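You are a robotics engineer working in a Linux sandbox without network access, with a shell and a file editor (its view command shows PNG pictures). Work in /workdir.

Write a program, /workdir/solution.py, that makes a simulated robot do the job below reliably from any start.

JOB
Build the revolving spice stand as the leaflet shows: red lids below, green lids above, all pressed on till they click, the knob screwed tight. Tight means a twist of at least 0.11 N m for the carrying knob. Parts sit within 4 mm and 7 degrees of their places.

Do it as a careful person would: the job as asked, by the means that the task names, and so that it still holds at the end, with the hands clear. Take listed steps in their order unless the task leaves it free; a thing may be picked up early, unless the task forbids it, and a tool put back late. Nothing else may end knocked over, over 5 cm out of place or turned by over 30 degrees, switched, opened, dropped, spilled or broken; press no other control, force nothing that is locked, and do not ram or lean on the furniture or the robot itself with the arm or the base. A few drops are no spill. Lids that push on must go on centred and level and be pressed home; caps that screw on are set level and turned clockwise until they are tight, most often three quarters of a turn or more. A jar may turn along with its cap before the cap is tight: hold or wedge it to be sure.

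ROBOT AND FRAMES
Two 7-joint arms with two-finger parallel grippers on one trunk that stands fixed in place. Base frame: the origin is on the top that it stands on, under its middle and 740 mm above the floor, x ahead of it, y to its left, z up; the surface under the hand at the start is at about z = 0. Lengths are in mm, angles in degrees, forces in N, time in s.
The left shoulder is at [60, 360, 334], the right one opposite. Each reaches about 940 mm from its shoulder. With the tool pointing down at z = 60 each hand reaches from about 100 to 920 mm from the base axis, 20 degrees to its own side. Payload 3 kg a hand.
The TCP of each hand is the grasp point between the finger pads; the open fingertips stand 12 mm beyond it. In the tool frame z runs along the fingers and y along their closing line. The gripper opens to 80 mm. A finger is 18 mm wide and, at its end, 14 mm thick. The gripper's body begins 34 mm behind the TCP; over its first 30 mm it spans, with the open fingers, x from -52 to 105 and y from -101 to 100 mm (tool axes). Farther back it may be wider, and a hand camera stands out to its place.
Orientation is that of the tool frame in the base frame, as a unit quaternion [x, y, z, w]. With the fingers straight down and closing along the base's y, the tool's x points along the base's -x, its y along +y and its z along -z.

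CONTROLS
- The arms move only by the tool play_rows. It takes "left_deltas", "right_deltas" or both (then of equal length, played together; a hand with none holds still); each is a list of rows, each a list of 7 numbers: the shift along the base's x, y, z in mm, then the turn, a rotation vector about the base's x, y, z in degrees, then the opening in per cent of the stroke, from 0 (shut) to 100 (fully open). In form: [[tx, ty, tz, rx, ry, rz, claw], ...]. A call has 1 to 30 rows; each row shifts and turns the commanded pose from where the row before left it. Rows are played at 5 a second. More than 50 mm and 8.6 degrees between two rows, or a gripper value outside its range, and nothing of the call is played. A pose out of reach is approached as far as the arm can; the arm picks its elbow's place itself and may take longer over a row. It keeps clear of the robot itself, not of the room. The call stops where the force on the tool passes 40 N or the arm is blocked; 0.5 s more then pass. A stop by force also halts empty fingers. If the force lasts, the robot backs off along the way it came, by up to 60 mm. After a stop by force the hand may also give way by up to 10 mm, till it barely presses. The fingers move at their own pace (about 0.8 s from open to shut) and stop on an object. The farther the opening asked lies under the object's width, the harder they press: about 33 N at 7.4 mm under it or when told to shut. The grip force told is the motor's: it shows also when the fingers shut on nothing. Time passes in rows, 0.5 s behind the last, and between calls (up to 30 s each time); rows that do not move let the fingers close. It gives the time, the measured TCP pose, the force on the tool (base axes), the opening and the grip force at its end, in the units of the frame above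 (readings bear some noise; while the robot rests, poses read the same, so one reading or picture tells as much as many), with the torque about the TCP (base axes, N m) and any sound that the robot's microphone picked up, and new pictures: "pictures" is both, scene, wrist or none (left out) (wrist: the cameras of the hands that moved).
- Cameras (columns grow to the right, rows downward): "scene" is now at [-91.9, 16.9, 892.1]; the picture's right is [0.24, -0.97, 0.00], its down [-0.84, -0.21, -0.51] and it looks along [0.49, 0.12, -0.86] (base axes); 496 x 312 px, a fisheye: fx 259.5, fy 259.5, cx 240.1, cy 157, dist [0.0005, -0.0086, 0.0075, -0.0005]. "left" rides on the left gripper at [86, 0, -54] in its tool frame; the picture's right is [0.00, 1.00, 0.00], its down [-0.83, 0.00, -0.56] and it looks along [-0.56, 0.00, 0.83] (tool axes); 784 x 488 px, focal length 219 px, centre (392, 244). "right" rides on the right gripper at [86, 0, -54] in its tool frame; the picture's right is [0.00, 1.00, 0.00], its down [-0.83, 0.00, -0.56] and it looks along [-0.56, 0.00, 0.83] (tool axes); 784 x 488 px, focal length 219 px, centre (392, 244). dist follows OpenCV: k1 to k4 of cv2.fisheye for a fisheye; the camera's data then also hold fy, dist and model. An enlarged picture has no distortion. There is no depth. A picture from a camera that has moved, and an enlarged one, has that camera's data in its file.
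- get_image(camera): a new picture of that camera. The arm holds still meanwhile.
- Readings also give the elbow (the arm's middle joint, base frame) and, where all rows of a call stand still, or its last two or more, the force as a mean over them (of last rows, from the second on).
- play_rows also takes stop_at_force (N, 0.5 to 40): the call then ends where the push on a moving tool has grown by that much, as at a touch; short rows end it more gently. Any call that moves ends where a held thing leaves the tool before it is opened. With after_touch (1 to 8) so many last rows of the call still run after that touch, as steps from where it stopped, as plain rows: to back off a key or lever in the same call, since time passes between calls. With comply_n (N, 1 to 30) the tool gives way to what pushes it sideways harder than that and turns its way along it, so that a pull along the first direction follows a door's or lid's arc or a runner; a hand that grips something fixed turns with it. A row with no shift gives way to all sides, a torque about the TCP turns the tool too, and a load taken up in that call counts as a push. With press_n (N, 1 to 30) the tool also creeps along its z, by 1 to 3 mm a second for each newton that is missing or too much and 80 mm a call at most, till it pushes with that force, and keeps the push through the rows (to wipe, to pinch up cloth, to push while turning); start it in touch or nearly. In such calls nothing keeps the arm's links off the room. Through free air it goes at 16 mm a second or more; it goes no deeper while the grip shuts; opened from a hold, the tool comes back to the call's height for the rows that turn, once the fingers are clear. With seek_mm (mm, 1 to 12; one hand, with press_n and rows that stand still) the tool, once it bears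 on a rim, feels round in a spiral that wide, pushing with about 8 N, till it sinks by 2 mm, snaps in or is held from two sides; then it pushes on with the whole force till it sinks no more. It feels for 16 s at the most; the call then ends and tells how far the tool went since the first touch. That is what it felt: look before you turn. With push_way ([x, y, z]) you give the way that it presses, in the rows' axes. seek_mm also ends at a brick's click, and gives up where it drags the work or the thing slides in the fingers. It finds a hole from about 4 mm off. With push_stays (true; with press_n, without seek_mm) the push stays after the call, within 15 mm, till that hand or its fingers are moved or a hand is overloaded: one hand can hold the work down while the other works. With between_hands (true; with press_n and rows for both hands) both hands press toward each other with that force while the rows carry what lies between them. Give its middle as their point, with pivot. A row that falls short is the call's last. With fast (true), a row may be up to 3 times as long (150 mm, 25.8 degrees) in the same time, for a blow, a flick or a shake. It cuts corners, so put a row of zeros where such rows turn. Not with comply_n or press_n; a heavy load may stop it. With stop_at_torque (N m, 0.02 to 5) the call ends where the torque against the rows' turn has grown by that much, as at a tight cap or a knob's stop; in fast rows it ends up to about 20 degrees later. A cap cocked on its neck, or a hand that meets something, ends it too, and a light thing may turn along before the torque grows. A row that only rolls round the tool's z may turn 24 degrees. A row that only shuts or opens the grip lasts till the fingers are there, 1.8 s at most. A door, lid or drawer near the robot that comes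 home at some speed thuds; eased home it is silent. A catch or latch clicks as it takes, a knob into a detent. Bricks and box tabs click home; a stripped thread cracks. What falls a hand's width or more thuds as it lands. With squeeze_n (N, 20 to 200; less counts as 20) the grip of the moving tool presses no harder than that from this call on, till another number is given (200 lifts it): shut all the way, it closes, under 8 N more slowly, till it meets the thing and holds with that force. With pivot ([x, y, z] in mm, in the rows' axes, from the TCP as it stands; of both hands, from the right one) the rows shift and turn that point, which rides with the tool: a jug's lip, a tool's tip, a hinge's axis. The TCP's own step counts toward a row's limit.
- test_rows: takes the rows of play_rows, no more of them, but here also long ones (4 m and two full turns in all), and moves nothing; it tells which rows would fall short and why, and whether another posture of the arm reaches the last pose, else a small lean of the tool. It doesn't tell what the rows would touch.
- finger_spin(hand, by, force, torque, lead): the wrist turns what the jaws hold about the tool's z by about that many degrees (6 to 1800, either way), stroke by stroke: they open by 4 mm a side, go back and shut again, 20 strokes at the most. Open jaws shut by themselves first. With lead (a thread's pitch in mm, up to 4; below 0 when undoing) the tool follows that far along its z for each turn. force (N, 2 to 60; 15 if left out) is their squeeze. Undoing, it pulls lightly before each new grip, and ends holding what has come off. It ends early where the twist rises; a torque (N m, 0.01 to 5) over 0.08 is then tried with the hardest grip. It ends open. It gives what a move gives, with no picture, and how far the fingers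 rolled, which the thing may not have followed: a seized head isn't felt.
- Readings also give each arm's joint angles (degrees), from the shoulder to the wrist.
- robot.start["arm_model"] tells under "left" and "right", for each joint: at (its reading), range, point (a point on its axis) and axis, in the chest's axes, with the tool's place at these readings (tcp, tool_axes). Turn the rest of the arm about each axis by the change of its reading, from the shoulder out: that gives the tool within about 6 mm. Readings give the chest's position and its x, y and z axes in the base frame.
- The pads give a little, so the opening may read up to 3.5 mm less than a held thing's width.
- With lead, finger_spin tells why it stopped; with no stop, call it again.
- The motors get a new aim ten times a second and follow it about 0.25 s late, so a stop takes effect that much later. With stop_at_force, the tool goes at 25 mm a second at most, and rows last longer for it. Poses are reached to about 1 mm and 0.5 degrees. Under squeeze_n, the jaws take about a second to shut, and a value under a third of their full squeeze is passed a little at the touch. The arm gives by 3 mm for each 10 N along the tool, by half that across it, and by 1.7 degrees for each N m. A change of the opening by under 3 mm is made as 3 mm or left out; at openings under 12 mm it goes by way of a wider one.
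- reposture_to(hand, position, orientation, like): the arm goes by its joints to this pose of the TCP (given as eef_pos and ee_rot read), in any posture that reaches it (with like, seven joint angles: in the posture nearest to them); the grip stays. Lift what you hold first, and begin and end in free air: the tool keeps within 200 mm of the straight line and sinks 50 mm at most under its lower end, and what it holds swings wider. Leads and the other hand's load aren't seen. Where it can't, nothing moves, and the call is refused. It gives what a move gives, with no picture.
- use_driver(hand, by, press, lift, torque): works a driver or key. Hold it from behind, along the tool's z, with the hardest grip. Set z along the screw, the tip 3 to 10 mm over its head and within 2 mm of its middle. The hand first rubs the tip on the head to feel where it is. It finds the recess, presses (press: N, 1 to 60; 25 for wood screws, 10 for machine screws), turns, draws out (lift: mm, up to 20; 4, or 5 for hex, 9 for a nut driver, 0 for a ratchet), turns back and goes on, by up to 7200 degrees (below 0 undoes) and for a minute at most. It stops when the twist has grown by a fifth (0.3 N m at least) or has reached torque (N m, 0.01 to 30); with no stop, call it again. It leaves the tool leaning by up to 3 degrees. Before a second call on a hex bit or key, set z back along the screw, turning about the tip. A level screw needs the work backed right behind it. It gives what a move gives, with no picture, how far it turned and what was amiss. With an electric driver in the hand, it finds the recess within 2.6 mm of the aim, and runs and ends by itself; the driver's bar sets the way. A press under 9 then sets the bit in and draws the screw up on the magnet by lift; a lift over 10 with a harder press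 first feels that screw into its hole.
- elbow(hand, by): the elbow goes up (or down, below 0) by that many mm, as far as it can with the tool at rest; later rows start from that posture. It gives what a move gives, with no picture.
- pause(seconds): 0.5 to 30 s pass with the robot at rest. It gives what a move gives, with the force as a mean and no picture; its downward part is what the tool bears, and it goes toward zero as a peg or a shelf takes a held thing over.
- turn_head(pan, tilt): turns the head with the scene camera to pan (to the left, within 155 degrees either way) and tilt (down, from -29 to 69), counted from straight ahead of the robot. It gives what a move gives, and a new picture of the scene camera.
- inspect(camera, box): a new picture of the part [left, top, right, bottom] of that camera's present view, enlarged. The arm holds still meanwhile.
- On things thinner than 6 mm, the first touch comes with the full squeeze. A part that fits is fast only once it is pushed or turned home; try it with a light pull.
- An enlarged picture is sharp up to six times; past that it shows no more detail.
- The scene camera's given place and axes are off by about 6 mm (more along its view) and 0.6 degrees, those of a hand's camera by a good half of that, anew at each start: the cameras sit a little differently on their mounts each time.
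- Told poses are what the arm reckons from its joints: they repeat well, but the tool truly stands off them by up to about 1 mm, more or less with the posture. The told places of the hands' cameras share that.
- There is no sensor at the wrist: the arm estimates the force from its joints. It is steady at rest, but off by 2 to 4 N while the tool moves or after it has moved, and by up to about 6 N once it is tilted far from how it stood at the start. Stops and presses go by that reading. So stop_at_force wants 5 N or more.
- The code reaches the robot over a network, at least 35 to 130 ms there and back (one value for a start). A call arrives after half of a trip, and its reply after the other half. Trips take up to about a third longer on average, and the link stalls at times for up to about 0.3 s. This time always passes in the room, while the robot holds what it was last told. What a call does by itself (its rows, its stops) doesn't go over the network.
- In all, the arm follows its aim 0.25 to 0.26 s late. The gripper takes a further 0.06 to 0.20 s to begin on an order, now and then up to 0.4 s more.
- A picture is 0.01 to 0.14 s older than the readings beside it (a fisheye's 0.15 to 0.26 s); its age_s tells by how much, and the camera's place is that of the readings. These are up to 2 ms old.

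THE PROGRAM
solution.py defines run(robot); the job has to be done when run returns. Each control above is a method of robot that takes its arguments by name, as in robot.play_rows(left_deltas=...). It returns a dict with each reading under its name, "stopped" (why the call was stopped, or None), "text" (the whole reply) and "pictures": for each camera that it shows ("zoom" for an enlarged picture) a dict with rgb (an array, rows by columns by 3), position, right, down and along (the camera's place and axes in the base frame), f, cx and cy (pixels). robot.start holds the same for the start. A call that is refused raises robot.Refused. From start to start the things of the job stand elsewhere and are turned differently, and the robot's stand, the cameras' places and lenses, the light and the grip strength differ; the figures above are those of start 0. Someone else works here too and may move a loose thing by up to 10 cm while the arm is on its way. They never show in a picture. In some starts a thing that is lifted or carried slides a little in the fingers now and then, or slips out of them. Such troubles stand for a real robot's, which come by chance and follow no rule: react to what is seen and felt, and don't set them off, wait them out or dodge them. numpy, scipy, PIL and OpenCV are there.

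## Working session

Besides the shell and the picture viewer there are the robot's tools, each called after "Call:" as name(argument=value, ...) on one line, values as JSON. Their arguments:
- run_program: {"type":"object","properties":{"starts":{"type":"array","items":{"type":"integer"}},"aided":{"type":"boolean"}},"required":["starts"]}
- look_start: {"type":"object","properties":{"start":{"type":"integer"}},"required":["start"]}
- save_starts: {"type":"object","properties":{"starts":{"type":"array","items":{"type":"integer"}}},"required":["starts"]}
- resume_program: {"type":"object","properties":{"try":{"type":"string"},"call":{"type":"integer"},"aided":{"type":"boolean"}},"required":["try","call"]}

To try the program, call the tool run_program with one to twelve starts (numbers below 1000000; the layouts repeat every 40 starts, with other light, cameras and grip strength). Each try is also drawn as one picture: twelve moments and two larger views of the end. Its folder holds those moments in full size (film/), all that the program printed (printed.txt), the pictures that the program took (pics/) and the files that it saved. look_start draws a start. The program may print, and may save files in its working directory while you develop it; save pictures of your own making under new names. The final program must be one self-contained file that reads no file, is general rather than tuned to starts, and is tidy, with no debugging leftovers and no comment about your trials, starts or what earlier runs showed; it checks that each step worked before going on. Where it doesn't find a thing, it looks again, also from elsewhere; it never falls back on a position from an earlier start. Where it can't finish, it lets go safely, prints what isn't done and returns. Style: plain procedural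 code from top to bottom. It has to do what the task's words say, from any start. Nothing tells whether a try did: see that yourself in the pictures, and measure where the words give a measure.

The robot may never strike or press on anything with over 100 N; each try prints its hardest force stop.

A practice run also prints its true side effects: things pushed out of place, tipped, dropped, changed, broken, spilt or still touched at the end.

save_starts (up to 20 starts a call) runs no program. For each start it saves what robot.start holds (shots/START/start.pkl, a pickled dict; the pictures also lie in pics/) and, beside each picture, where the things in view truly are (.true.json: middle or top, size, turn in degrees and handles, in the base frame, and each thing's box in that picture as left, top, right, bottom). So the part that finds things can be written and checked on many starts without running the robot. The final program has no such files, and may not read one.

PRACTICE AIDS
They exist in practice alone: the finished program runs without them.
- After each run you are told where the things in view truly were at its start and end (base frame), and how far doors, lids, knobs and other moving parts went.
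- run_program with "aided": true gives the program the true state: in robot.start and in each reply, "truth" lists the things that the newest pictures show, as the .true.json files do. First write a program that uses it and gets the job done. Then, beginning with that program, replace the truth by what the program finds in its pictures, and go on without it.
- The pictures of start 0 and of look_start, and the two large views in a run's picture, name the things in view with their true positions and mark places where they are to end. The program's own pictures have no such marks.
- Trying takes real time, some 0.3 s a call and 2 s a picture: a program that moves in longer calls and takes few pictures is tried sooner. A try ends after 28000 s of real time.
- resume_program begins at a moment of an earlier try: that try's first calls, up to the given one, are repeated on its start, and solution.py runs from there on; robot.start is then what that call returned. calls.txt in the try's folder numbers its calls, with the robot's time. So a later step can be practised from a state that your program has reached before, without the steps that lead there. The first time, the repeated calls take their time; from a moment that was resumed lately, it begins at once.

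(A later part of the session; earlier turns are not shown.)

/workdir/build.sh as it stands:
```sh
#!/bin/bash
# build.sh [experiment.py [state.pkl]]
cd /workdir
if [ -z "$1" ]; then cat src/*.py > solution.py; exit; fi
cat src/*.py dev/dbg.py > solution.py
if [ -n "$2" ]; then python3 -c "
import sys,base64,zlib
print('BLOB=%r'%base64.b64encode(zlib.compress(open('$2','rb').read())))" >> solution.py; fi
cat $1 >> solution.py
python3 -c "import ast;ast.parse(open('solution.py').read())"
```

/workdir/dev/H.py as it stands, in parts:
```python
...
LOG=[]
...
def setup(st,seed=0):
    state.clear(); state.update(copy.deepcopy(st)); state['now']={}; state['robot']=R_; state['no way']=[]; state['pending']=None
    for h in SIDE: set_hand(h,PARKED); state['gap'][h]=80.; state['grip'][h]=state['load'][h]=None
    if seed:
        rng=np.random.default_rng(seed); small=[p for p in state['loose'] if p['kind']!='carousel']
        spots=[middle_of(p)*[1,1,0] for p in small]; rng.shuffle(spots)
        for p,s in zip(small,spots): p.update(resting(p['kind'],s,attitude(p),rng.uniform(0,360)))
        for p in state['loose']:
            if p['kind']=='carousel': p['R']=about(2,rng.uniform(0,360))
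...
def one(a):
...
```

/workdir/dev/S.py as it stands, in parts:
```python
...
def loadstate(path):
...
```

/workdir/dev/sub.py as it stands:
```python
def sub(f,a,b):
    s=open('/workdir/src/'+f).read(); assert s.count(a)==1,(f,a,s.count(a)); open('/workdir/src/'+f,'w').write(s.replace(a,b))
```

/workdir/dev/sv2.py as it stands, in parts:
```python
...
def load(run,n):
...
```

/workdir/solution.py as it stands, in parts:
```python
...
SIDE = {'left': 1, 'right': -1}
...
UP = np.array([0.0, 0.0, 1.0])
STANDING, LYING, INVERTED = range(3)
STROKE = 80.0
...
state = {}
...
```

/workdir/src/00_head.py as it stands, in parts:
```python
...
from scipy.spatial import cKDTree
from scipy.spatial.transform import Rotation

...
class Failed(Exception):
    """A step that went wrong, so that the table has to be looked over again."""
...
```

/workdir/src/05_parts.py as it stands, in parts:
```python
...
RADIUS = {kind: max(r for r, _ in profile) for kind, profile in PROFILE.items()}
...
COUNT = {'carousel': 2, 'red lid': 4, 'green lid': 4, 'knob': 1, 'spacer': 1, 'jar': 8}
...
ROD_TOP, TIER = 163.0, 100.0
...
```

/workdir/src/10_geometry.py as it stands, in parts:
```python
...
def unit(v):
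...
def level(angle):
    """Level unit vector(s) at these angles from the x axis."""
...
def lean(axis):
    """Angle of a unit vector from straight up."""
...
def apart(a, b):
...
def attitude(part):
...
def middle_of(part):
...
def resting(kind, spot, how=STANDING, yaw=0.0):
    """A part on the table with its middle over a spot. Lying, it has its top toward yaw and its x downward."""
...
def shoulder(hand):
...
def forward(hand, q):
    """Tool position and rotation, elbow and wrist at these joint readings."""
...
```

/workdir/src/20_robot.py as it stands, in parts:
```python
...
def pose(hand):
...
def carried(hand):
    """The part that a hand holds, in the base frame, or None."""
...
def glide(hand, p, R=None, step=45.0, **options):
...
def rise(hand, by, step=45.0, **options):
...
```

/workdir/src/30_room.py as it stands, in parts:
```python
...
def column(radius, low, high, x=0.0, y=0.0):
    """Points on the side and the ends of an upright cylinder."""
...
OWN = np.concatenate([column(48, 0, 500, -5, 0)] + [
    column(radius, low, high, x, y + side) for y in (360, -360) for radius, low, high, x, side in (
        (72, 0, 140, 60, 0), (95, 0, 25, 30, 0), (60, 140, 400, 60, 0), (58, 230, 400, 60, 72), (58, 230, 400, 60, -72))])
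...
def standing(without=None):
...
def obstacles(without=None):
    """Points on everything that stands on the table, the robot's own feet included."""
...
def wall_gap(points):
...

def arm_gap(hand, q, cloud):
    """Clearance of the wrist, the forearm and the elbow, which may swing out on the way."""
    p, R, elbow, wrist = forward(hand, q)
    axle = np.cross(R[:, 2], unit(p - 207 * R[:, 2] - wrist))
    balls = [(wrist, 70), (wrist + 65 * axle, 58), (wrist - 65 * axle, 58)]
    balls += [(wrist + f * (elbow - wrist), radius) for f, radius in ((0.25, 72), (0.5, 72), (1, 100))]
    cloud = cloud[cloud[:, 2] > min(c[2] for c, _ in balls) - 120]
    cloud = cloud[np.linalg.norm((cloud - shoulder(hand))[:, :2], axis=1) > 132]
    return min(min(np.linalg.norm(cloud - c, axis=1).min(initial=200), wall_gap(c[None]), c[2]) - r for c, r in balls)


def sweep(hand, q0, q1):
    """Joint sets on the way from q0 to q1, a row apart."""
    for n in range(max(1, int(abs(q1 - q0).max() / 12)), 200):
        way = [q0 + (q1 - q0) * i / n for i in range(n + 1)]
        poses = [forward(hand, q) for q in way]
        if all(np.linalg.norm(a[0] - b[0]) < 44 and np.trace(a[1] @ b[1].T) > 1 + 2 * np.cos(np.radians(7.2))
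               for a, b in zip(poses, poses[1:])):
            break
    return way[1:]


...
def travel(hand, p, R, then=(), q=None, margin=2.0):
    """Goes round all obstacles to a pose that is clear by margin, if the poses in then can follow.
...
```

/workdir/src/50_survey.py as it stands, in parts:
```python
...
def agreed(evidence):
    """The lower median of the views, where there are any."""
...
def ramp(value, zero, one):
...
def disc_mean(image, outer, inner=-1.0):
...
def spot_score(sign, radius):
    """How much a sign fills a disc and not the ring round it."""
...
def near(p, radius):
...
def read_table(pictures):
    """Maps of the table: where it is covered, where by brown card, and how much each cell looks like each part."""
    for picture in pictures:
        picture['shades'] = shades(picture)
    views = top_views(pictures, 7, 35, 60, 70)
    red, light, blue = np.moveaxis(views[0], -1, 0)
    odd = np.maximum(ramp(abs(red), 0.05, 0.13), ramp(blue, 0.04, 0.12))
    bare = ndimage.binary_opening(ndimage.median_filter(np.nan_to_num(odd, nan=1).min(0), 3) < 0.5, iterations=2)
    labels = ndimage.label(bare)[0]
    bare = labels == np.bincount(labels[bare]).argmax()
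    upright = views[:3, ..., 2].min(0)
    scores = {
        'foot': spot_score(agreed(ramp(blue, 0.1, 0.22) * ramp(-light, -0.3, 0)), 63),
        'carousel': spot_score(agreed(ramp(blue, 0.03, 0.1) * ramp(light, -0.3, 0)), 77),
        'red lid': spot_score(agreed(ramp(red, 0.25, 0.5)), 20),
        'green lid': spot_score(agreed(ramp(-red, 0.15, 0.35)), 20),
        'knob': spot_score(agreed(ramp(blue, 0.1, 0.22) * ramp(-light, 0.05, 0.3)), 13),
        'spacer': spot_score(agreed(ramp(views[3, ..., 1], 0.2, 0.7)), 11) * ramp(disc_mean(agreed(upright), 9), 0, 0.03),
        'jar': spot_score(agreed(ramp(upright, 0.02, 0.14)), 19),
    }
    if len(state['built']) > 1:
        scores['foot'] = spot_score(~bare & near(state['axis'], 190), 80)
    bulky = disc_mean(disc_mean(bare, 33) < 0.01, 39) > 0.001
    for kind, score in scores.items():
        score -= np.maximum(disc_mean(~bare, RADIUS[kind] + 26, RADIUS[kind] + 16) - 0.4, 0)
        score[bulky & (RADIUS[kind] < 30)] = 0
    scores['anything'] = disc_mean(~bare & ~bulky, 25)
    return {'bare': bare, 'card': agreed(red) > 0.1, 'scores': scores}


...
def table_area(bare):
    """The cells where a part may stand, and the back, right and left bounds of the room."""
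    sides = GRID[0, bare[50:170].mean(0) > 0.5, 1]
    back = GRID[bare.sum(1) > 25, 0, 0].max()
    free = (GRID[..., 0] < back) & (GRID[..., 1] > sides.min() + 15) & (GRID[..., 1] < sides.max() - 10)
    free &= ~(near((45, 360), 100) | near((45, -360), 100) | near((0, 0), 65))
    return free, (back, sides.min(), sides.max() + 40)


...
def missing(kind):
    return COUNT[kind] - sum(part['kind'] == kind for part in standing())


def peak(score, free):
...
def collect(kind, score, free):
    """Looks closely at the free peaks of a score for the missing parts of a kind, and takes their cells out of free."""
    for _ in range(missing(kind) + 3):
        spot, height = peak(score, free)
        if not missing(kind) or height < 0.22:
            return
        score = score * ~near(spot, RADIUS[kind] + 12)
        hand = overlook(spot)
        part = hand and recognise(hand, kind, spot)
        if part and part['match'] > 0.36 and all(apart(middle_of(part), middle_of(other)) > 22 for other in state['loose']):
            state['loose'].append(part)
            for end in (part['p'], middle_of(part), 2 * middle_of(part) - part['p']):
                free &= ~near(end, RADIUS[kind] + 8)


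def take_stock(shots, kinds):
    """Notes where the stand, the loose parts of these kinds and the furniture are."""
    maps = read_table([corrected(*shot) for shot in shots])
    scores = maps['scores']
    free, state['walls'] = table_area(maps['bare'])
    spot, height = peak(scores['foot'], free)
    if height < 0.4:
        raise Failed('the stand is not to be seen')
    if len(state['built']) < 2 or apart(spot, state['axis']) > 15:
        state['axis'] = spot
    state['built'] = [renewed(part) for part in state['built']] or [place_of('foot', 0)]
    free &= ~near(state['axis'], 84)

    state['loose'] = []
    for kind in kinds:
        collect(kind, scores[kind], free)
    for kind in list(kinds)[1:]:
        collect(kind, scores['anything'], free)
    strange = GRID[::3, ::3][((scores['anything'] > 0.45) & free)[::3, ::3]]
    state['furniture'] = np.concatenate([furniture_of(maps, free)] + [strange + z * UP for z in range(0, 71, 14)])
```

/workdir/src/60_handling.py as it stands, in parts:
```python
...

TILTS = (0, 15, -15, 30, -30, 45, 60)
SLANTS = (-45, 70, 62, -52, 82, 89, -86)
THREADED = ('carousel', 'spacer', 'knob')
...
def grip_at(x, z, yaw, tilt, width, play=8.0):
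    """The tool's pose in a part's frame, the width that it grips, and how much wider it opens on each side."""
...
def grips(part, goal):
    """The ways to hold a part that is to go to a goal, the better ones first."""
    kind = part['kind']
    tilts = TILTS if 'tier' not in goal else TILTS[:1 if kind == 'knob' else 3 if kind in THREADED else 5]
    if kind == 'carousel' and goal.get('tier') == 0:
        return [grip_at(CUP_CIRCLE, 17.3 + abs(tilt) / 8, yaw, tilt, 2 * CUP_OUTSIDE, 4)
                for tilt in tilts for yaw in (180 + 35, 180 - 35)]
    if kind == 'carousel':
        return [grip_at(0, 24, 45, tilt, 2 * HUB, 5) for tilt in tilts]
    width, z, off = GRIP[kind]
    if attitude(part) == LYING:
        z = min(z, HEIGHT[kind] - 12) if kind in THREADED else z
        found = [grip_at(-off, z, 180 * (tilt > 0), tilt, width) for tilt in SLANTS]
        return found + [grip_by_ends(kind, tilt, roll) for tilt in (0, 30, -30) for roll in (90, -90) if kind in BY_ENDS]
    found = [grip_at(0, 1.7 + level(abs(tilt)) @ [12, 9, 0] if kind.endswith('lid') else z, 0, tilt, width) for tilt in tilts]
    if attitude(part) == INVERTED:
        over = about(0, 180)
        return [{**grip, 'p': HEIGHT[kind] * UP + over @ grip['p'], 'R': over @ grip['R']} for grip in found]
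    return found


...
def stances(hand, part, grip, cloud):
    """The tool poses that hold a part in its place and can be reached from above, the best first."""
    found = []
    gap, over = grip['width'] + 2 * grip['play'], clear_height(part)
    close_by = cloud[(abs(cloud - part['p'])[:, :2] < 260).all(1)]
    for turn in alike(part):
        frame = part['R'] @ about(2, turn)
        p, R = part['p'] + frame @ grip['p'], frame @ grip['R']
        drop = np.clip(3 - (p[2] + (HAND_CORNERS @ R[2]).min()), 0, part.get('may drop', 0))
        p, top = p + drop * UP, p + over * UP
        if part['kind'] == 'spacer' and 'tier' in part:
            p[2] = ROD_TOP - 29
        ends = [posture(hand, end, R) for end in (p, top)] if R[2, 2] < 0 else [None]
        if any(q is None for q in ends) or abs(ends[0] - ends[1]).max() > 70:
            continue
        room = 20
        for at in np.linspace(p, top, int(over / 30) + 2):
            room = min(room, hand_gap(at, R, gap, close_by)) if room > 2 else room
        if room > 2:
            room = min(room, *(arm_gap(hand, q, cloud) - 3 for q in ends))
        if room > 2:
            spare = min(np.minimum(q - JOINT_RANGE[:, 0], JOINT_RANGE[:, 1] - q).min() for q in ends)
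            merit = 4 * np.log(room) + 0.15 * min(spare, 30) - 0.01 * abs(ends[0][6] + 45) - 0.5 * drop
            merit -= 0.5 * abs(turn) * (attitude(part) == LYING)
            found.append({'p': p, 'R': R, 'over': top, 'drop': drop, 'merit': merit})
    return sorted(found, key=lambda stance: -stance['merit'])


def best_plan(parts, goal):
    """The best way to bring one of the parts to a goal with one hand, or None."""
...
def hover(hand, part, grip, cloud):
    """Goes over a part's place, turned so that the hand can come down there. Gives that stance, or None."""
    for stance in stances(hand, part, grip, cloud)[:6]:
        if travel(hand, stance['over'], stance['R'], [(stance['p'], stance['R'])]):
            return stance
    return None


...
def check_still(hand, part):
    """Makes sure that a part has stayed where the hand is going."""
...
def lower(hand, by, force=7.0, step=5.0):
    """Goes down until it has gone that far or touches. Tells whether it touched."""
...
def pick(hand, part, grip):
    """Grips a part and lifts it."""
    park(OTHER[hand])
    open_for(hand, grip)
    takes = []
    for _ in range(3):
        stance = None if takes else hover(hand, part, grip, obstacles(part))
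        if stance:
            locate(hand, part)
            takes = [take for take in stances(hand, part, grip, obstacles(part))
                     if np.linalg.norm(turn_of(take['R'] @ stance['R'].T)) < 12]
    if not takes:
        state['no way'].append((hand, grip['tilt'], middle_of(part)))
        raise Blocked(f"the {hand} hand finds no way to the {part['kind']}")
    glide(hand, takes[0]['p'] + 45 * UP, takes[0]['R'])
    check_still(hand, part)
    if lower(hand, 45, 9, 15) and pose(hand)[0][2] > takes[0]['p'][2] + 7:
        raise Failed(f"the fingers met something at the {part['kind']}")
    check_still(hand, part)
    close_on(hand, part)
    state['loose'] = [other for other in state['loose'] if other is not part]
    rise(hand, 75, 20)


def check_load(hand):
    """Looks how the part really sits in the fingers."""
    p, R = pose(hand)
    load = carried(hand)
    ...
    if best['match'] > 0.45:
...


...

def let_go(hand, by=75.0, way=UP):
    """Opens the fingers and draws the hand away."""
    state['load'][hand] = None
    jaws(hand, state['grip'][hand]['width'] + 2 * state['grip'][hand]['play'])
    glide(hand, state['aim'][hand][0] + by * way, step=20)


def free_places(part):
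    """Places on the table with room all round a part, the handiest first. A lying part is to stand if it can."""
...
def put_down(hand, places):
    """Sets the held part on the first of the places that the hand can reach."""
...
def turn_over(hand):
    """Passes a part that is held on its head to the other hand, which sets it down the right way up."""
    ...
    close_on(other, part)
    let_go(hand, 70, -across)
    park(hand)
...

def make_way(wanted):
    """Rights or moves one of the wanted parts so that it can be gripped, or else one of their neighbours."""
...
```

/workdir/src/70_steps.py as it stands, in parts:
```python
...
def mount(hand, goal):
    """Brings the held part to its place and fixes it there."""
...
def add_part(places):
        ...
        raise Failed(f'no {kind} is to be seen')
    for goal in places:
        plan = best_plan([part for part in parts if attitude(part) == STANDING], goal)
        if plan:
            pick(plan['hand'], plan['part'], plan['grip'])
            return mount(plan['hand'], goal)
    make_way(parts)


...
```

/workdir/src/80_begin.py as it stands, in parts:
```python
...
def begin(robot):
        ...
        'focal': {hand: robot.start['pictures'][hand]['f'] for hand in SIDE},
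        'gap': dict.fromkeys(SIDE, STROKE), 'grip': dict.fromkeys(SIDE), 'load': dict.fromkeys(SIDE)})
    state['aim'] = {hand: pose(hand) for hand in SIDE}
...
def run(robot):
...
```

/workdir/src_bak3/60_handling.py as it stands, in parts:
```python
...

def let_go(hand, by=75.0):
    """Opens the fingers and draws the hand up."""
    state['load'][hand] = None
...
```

```bash
cd /workdir && python3 - <<'EOF'
import sys; sys.path.insert(0,'dev')
from sub import sub
F='60_handling.py'
sub(F,'TILTS = (0, 15, -15, 30, -30, 45, 60)','TILTS = (0, 15, -15, 30, -30, 38, 46, 54, 65)')
sub(F,'''    found = [grip_at(0, 1.7 + level(abs(tilt)) @ [12, 9, 0] if kind.endswith('lid') else z, 0, tilt, width) for tilt in tilts]
''','''    found = [grip_at(0, z, 0, tilt, width) for tilt in tilts]
    if kind.endswith('lid'):
        lowest = [max(1.7 + level(abs(tilt)) @ [12, 9, 0], 4 + level(tilt) @ [-42, 52, 0]) for tilt in tilts]
        found = [grip_at(0, z, 0, tilt, width) for z, tilt in zip(lowest, tilts) if z < 22]
''')
sub(F,'''        p, top = p + drop * UP, p + over * UP
''','''        way = UP if 'tier' in part or lean(-R[:, 2]) < 35 else unit(0.3 * UP - R[:, 2])
        p, top = p + drop * UP, p + over * way
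''')
sub(F,'''found.append({'p': p, 'R': R, 'over': top, 'drop': drop, 'merit': merit})''','''found.append({'p': p, 'R': R, 'over': top, 'way': way, 'drop': drop, 'merit': merit})''')
sub(F,'''        if travel(hand, stance['over'], stance['R'], [(stance['p'], stance['R'])]):
            return stance
''','''        if travel(hand, stance['over'], stance['R'], [(stance['p'], stance['R'])]):
            state['way'][hand] = stance['way']
            return stance
''')
sub(F,'''    glide(hand, takes[0]['p'] + 45 * UP, takes[0]['R'])
    check_still(hand, part)
    if lower(hand, 45, 9, 15) and pose(hand)[0][2] > takes[0]['p'][2] + 7:
        raise Failed(f"the fingers met something at the {part['kind']}")
''','''    take = takes[0]
    glide(hand, take['p'] + 45 * take['way'], take['R'])
    check_still(hand, part)
    glide(hand, take['p'], step=15, may_stop=True, stop_at_force=9)
    if np.linalg.norm(pose(hand)[0] - take['p']) > 8:
        raise Failed(f"the fingers met something at the {part['kind']}")
''')
sub(F,'''    rise(hand, 75, 20)


def check_load''','''    rise(hand, 10)
    glide(hand, take['over'], step=20)


def check_load''')
sub(F,'''def let_go(hand, by=75.0, way=UP):
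    """Opens the fingers and draws the hand away."""''','''def let_go(hand, by=75.0):
    """Opens the fingers and draws the hand back the way it came."""''')
sub(F,'''by * way, step=20)''','''by * state['way'][hand], step=20)''')
sub(F,'''    check_load(hand)
    part = carried(hand)
    p = part['p'] + grip''','''    state['way'].update({hand: -across, other: across})
    check_load(hand)
    part = carried(hand)
    p = part['p'] + grip''')
sub(F,'let_go(hand, 70, -across)','let_go(hand, 70)')
s=open('src/'+F).read(); i=s.index('def make_way(wanted):')
open('src/'+F,'w').write(s[:i]+'''def can_grip(part, cloud):
    return any(stances(hand, part, grip, cloud) for grip in grips(part, part) for hand in SIDE)


def move_aside(part):
    """Sets a part in a free place, rightly up if it can. Tells whether it did."""
    places = free_places(part) if can_grip(part, obstacles(part)) else []
    for i, place in enumerate(places):
        plan = best_plan([part], place)
        if plan:
            pick(plan['hand'], part, plan['grip'])
            if attitude(part) == INVERTED and plan['grip']['tilt'] == 0:
                turn_over(plan['hand'])
            else:
                put_down(plan['hand'], places[i:])
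            return True
    return False


def make_way(wanted):
    """Rights or moves one of the wanted parts so that it can be gripped, or else one of their neighbours."""
    def distance(part):
        return min(apart(middle_of(part), middle_of(other)) for other in wanted)

    for part in sorted(state['loose'], key=distance):
        if distance(part) < RADIUS[part['kind']] + 150 and move_aside(part):
            return
    raise Failed(f"no {wanted[0]['kind']} is in reach")


def hemmed_in(part):
    """Whether the stand will have grown into the way of the hands by the time that a part is due."""
    if 'hemmed in' not in part:
        height = 110 if part['kind'] in ('carousel', 'red lid', 'spacer') else 210
        stand = state['axis'] + np.concatenate([column(90, 0, height), column(10, height, 170)[:height < 170 and None or 0]])
        part['hemmed in'] = not can_grip(part, np.concatenate([OWN, state['furniture'], stand]))
    return part['hemmed in']
''')
sub(F,'''        stand = state['axis'] + np.concatenate([column(90, 0, height), column(10, height, 170)[:height < 170 and None or 0]])
''','''        stand = state['axis'] + np.concatenate([column(90, 0, height), column(10, 0, ROD_TOP)])
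''')
sub('70_steps.py','''    for goal in places:
        plan = best_plan([part for part in parts if attitude(part) == STANDING], goal)
        if plan:
            pick(plan['hand'], plan['part'], plan['grip'])
            return mount(plan['hand'], goal)
    make_way(parts)
''','''    for part in state['loose']:
        if len(state['built']) < 16 and hemmed_in(part) and move_aside(part):
            return
    for goal in places:
        plan = best_plan([part for part in parts if attitude(part) == STANDING], goal)
        if plan:
            pick(plan['hand'], plan['part'], plan['grip'])
            return mount(plan['hand'], goal)
    make_way(parts)
''')
sub('80_begin.py',"""'gap': dict.fromkeys(SIDE, STROKE), 'grip': dict.fromkeys(SIDE), 'load': dict.fromkeys(SIDE)})""","""'gap': dict.fromkeys(SIDE, STROKE), 'way': dict.fromkeys(SIDE, UP),
        'grip': dict.fromkeys(SIDE), 'load': dict.fromkeys(SIDE)})""")
s=open('dev/H.py').read().replace("state['no way']=[]; state['pending']=None","state['no way']=[]; state['pending']=None; state['way']=dict.fromkeys(SIDE,UP)"); open('dev/H.py','w').write(s)
EOF
export OMP_NUM_THREADS=1 OPENBLAS_NUM_THREADS=1; cat > dev/prof.py <<'EOF'
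import sys; sys.path.insert(0,'/workdir/dev')
from H import *
import cProfile,pstats
cProfile.run('print(one((7,0)))','/tmp/p'); print(LOG); pstats.Stats('/tmp/p').sort_stats('cumtime').print_stats(22)
EOF
python3 dev/prof.py | cut -c1-420 | grep -v '^$' | sed 's#/usr/.*/##' | head -34
```

```text
7/0 ok picks 27 cpu 59 [] 
['sp:r0', 'ca:l0', 'ja:l0', 'ja:r0', 'ja:l0', 'ja:l-15', 're:r0', 're:r0', 're:l0', 're:l0', 'sp:r0', 'ca:l0', 'ja:l0', 'ja:l0', 'ja:l38', 'ja:r0', 'ja:r38', 'ja:r0', 'gr:l0', 'gr:l0', 'gr:r46', 'gr:r0', 'gr:l38', 'gr:r0', 'knL:r-86', 'knL:r-45', 'kn:l0']
Fri Jan  1 00:43:05 2027    /tmp/p
         26641852 function calls (26487486 primitive calls) in 62.167 seconds
   Ordered by: cumulative time
   List reduced from 259 to 22 due to restriction <22>
   ncalls  tottime  percall  cumtime  percall filename:lineno(function)
        1    0.000    0.000   62.167   62.167 {built-in method builtins.exec}
        1    0.000    0.000   62.167   62.167 <string>:1(<module>)
        1    0.000    0.000   62.167   62.167 /workdir/dev/H.py:66(one)
        1    0.000    0.000   62.165   62.165 /workdir/dev/H.py:56(simulate)
       27    0.002    0.000   62.160    2.302 <string>:1413(add_part)
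      910    0.978    0.001   50.477    0.055 <string>:986(stances)
       43    0.010    0.000   40.459    0.941 <string>:1015(best_plan)
        7    0.002    0.000   28.494    4.071 <string>:1201(move_aside)
        6    0.000    0.000   27.329    4.555 <string>:1216(make_way)
    12544    3.878    0.000   22.054    0.002 <string>:363(arm_gap)
    16335    0.030    0.000   20.425    0.001 <string>:1006(<genexpr>)
    28022    3.495    0.000   16.008    0.001 <string>:349(hand_gap)
  1519677   13.406    0.000   13.406    0.000 {method 'reduce' of 'numpy.ufunc' objects}
277300/126772    0.114    0.000   13.077    0.000 {built-in method builtins.min}
    87808    2.751    0.000   12.923    0.000 <string>:371(<genexpr>)
    36754    4.325    0.000   12.751    0.000 <string>:165(posture)
    28828    9.056    0.000   11.746    0.000 <string>:331(box_gap)
       54    0.002    0.000    9.804    0.182 <string>:1037(hover)
       27    0.000    0.000    8.573    0.318 /workdir/dev/H.py:33(pick)
       27    0.003    0.000    8.572    0.317 <string>:1083(pick)
18511/15077    0.015    0.000    5.862    0.000 {built-in method builtins.any}
```

```bash
cd /workdir && python3 - <<'EOF'
import sys; sys.path.insert(0,'dev')
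from sub import sub
s=open('src/30_room.py').read(); i=s.index('def arm_gap'); j=s.index('def sweep')
open('src/30_room.py','w').write(s[:i]+'''def arm_gap(hand, q, cloud):
    """Clearance of the wrist, the forearm and the elbow, which may swing out on the way."""
    p, R, elbow, wrist = forward(hand, q)
    axle = 65 * np.cross(R[:, 2], unit(p - 207 * R[:, 2] - wrist))
    balls = np.array([wrist + axle, wrist - axle] + [wrist + f * (elbow - wrist) for f in (0, 0.25, 0.5, 1)])
    radii = np.array([58, 58, 70, 72, 72, 100])
    cloud = cloud[cloud[:, 2] > (balls[:, 2] - radii).min() - 30]
    cloud = cloud[np.hypot(*(cloud - shoulder(hand)).T[:2]) > 132]
    nearest = cdist(balls, cloud).min(1, initial=200)
    return min(min(gap, wall_gap(ball[None]), ball[2]) - r for gap, ball, r in zip(nearest, balls, radii))


'''+s[j:])
sub('00_head.py','from scipy.spatial.transform','from scipy.spatial.distance import cdist\nfrom scipy.spatial.transform')
sub('60_handling.py',"height = 110 if part['kind'] in ('carousel', 'red lid', 'spacer') else 210","height = 103 if part['kind'] in ('carousel', 'red lid', 'spacer') else 203")
sub('60_handling.py',"column(90, 0, height)","column(84, 0, height)")
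EOF
export OMP_NUM_THREADS=1 OPENBLAS_NUM_THREADS=1; (python3 dev/H.py 0,1,2 > tmp/h.txt 2>&1 &) ; sleep 500; cat tmp/h.txt | grep -v ' ok ' | cut -c1-200; grep ' ok ' tmp/h.txt | awk '{printf "%s:%s/%s ",$1,$4,$6}'
```

```text
2/1 no knob is in reach picks 21 cpu 19 [[332.0, -414.0]] ja:l0 gr:l0 gr:l0 gr:r0 gr:l38 gr:r0
7/1 no red lid is in reach picks 9 cpu 17 [[529.0, 648.0]] ja:l0 ja:l-15 re:r0 re:l15 re:r46 re:l0
0/0:22/17 1/0:21/16 2/0:23/29 3/0:24/27 4/0:21/16 6/0:21/16 7/0:26/34 8/0:23/28 9/0:22/18 10/0:21/16 11/0:22/17 12/0:21/19 13/0:23/25 0/1:22/16 1/1:22/20 3/1:23/20 4/1:21/15 6/1:21/17 8/1:22/25 9/1:21/18 10/1:21/17 11/1:23/21 12/1:21/23 13/1:23/22 0/2:22/18 1/2:23/24 2/2:22/19 3/2:23/21 4/2:21/18 6/2:21/16 7/2:25/31 8/2:21/19 9/2:21/16 10/2:21/16 11/2:22/16 12/2:21/21 13/2:22/18 
```

```bash
cd /workdir && python3 dev/why.py h_2_1.pkl:knob h_7_1.pkl:red | cut -c1-330; python3 - <<'EOF'
import sys; sys.path.insert(0,'/workdir/dev')
from S import *
loadstate('h_7_1.pkl'); f=state['furniture']; d=np.hypot(f[:,0]-529,f[:,1]-648); print(f[np.argsort(d)[:3]],state['walls'])
loadstate('h_2_1.pkl'); print([(p['kind'],p.get('hemmed in')) for p in state['loose']]); print(len(free_places(state['loose'][0])),[p['p'][:2].round().tolist() for p in free_places(state['loose'][0])[:8]])
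EOF
```

```text
h_2_1.pkl knob [ 331.88 -413.64   14.5 ] [-0.84 -0.53  0.07] axis [359.7   65.89   0.  ] noway []
   left -45:P 70:P 62:P -52:P 82:P 89:P -86:P
   right -45:P 70:P 62:P -52:P 82:P 89:P -86:P
h_7_1.pkl red lid [529.2  647.98   9.  ] [0. 0. 1.] axis [444.94 155.68   0.  ] noway []
   left 0:h-5/a97@-75 15:h-1/a97@-60 -15:h-2/a87@44 30:h0/a13@-135 -30:h-2/a20@59 38:h-9/a97@-105 46:h-7/a94@164 54:h-8/a59@149
   right 0:P 15:P -15:P 30:P -30:P 38:P 46:P 54:P
[[513. 675.  56.]
 [513. 675.   0.]
 [513. 675.  42.]] (np.float64(819.0), np.float64(-516.0), np.float64(838.0))
[('knob', True)]
56 [[438.0, -117.0], [510.0, -69.0], [366.0, -141.0], [294.0, -117.0], [510.0, -141.0], [222.0, -69.0], [438.0, -189.0], [582.0, -69.0]]
```

```bash
cd /workdir && python3 - <<'EOF'
import sys; sys.path.insert(0,'dev')
from sub import sub
sub('60_handling.py','SLANTS = (-45, 70, 62, -52, 82, 89, -86)','SLANTS = (-45, 70, 62, -52, 82, 89, -86, -65, 115, 135, -110)')
EOF
cat > dev/c5.py <<'EOF'
import sys; sys.path.insert(0,'/workdir/dev')
import S
from S import *
loadstate('030_start2/s*[0-9].pkl'); state['loose']=[]; state['no way']=[]; state['built']=[]; state['furniture']=np.zeros((0,3)); state['walls']=(800,-750,800)
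c=obstacles(); f=lambda part,G:any(stances(h,part,g,c) for g in G for h in SIDE)
for sg in (1,-1):
  print('knob / lid, jar standing',sg)
  for x in range(380,40,-50):
    row=''
    for y in range(0,641,60):
        if np.hypot(x-60,y-360)<115 or np.hypot(x,y)<90: row+='     -      '; continue
        s=np.array([x,sg*y,0.])
        for yaw in range(15,360,45):
            part=resting('knob',s,LYING,yaw); G=grips(part,{})
            row+='#' if f(part,G[:7]) else '+' if f(part,G[7:]) else '.'
        row+='|'+''.join(k[0] if f(resting(k,s),grips(resting(k,s),{})) else '_' for k in ('red lid','jar'))+' '
    print('%4d'%x,row)
EOF
time python3 dev/c5.py
```

```text
knob / lid, jar standing 1
 380 ########|rj ########|rj ########|rj ########|rj ########|rj ########|rj ########|rj ########|rj ########|rj ########|rj ########|rj 
 330 ########|rj ########|rj ########|rj ########|rj ########|rj ########|rj ########|rj ###+####|rj ####+###|rj ########|rj ########|rj 
 280 ########|rj ########|rj ########|rj ########|rj ########|rj ########|rj ###++###|rj ###+####|rj ###++###|rj ####++##|rj ########|rj 
 230 ########|rj ########|rj ########|rj ########|rj ########|rj ##++####|rj ##++++##|rj ###+++##|rj ###++++#|rj ####+++#|rj ####++##|rj 
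 180 ########|rj ########|rj ########|rj ########|rj #++++###|rj #.+.+.##|rj #......#|rj ##..++.#|rj ###++++#|rj ####+++#|rj ####+++#|rj 
 130 ##.+++##|rj ##+++###|rj ##++++##|rj #+++++##|rj #.++.###|rj      -           -           -      ###.+++.|rj ####+++#|rj ####+++#|rj 
  80      -      ##..++.#|rj #.+++..#|rj #..++..#|rj ......##|rj      -           -           -      .##.....|rj ####++++|rj #####++#|rj 
knob / lid, jar standing -1
 380 ########|rj ########|rj ########|rj ########|rj ########|rj ########|rj ########|rj ########|rj ########|rj ########|rj ########|rj 
 330 ########|rj ########|rj ########|rj ########|rj ########|rj ########|rj ########|rj ####+###|rj ###+####|rj ########|rj ########|rj 
 280 ########|rj ########|rj ########|rj ########|rj ########|rj ########|rj ####+###|rj ####+###|rj ###++###|rj ###+####|rj ########|rj 
 230 ########|rj ########|rj ########|rj ########|rj ########|rj ###+++##|rj ##++++##|rj ##++++##|rj ##+++###|rj ##+++###|rj ##++####|rj 
 180 ########|rj ########|rj ########|rj ########|rj ###++++#|rj ##..++.#|rj ##.....#|rj #.+.+.##|rj #++++###|rj #..++###|rj ##++####|rj 
 130 ##.+++##|rj ##+##+##|rj ###+++##|rj ##+++++#|rj ###.+++.|rj      -           -           -      #.++.###|rj #..+####|rj #+++#+.#|rj 
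  80      -      #...+..#|rj #..++..#|rj ##..++..|rj ##......|rj      -           -           -      .....###|rj +..+##.#|rj #+++#+.#|rj 
real	0m59.746s
user	0m57.931s
sys	0m0.074s
```

```bash
cd /workdir && python3 - <<'EOF'
import sys; sys.path.insert(0,'dev')
from sub import sub
F='50_survey.py'
sub(F,'''        'knob': spot_score(agreed(ramp(blue, 0.1, 0.22) * ramp(-light, 0.05, 0.3)), 13),
''','''        'knob': np.maximum(*(spot_score(agreed(ramp(view[..., 2], 0.1, 0.22) * ramp(-view[..., 1], 0.05, 0.3)), 13)
                             for view in views[::3])),
''')
sub(F,'''sides.max() - 10)''','''sides.max() - 25)''')
sub(F,'''    return COUNT[kind] - sum(part['kind'] == kind for part in standing())
''','''    """How many parts of a kind have not been seen for sure."""
    return COUNT[kind] - sum(part['kind'] == kind and part.get('match', 1) > 0.55 for part in standing())
''')
sub(F,'''    state['loose'] = []
    for kind in kinds:
        collect(kind, scores[kind], free)
    for kind in list(kinds)[1:]:
        collect(kind, scores['anything'], free)
    strange =''','''    for part in state['loose']:
        scores[part['kind']] += 0.25 * (near(middle_of(part), 8) & ~maps['bare'])
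    state['loose'] = []
    for kind in kinds:
        collect(kind, scores[kind], free)
    for kind in list(kinds)[1:]:
        collect(kind, scores['anything'], free)
    for part in sorted(state['loose'], key=lambda part: part['match']):
        if sum(other['kind'] == part['kind'] for other in standing()) > COUNT[part['kind']]:
            state['loose'] = [other for other in state['loose'] if other is not part]
        else:
            free &= ~near(middle_of(part), RADIUS[part['kind']] + 25)
    strange =''')
EOF
cat > dev/c4.py <<'EOF'
import sys; sys.path.insert(0,'/workdir/dev')
from sv2 import *
for run,n in (('036_start1',2),('036_start12',3),('036_start1',1),('036_start8',1)):
    pics=load(run,n); maps=read_table(pics); free,w=table_area(maps['bare']); free&=~near(state.get('axis',np.zeros(3)),84)
    s=maps['scores']['knob'].copy(); out=[]
    for i in range(4):
        p,h=peak(s,free); out.append((p[:2].tolist(),round(float(h),2))); s*=~near(p,35)
    print(run,out)
EOF
python3 dev/c4.py
```

```text
036_start1 [([438.0, 147.0], 0.99), ([786.0, -39.0], 0.61), ([387.0, 663.0], 0.51), ([756.0, 639.0], 0.51)]
036_start12 [([438.0, 147.0], 1.0), ([384.0, 639.0], 0.46), ([420.0, 639.0], 0.42), ([588.0, 609.0], 0.41)]
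036_start1 [([495.0, -378.0], 0.81), ([465.0, -411.0], 0.78), ([396.0, 654.0], 0.57), ([303.0, -423.0], 0.55)]
036_start8 [([120.0, 39.0], 0.73), ([153.0, 63.0], 0.66), ([789.0, 117.0], 0.54), ([426.0, 771.0], 0.53)]
```

```bash
cd /workdir && python3 - <<'EOF'
import sys; sys.path.insert(0,'dev')
from sub import sub
F='50_survey.py'
sub(F,'''                             for view in views[::3])),
''','''                             for view in views[::3])) * disc_mean(~bare, 9),
''')
sub(F,"part.get('match', 1) > 0.55","part.get('trust', 1) > 0.75")
sub(F,"            state['loose'].append(part)\n","            state['loose'].append({**part, 'trust': part['match'] + height / 2})\n")
sub(F,"key=lambda part: part['match']):","key=lambda part: part['trust']):")
EOF
python3 dev/c4.py; ./build.sh dev/none.py
```

```text
036_start1 [([96.0, 696.0], 0.15), ([324.0, 696.0], 0.14), ([444.0, 696.0], 0.1), ([225.0, 696.0], 0.03)]
036_start12 [([744.0, 537.0], 0.04), ([411.0, 9.0], 0.01), ([408.0, -66.0], 0.0), ([75.0, 264.0], 0.0)]
036_start1 [([495.0, -378.0], 0.81), ([465.0, -411.0], 0.78), ([303.0, -423.0], 0.55), ([261.0, -342.0], 0.47)]
036_start8 [([120.0, 39.0], 0.73), ([150.0, 63.0], 0.61), ([144.0, 219.0], 0.41), ([360.0, -318.0], 0.36)]
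```

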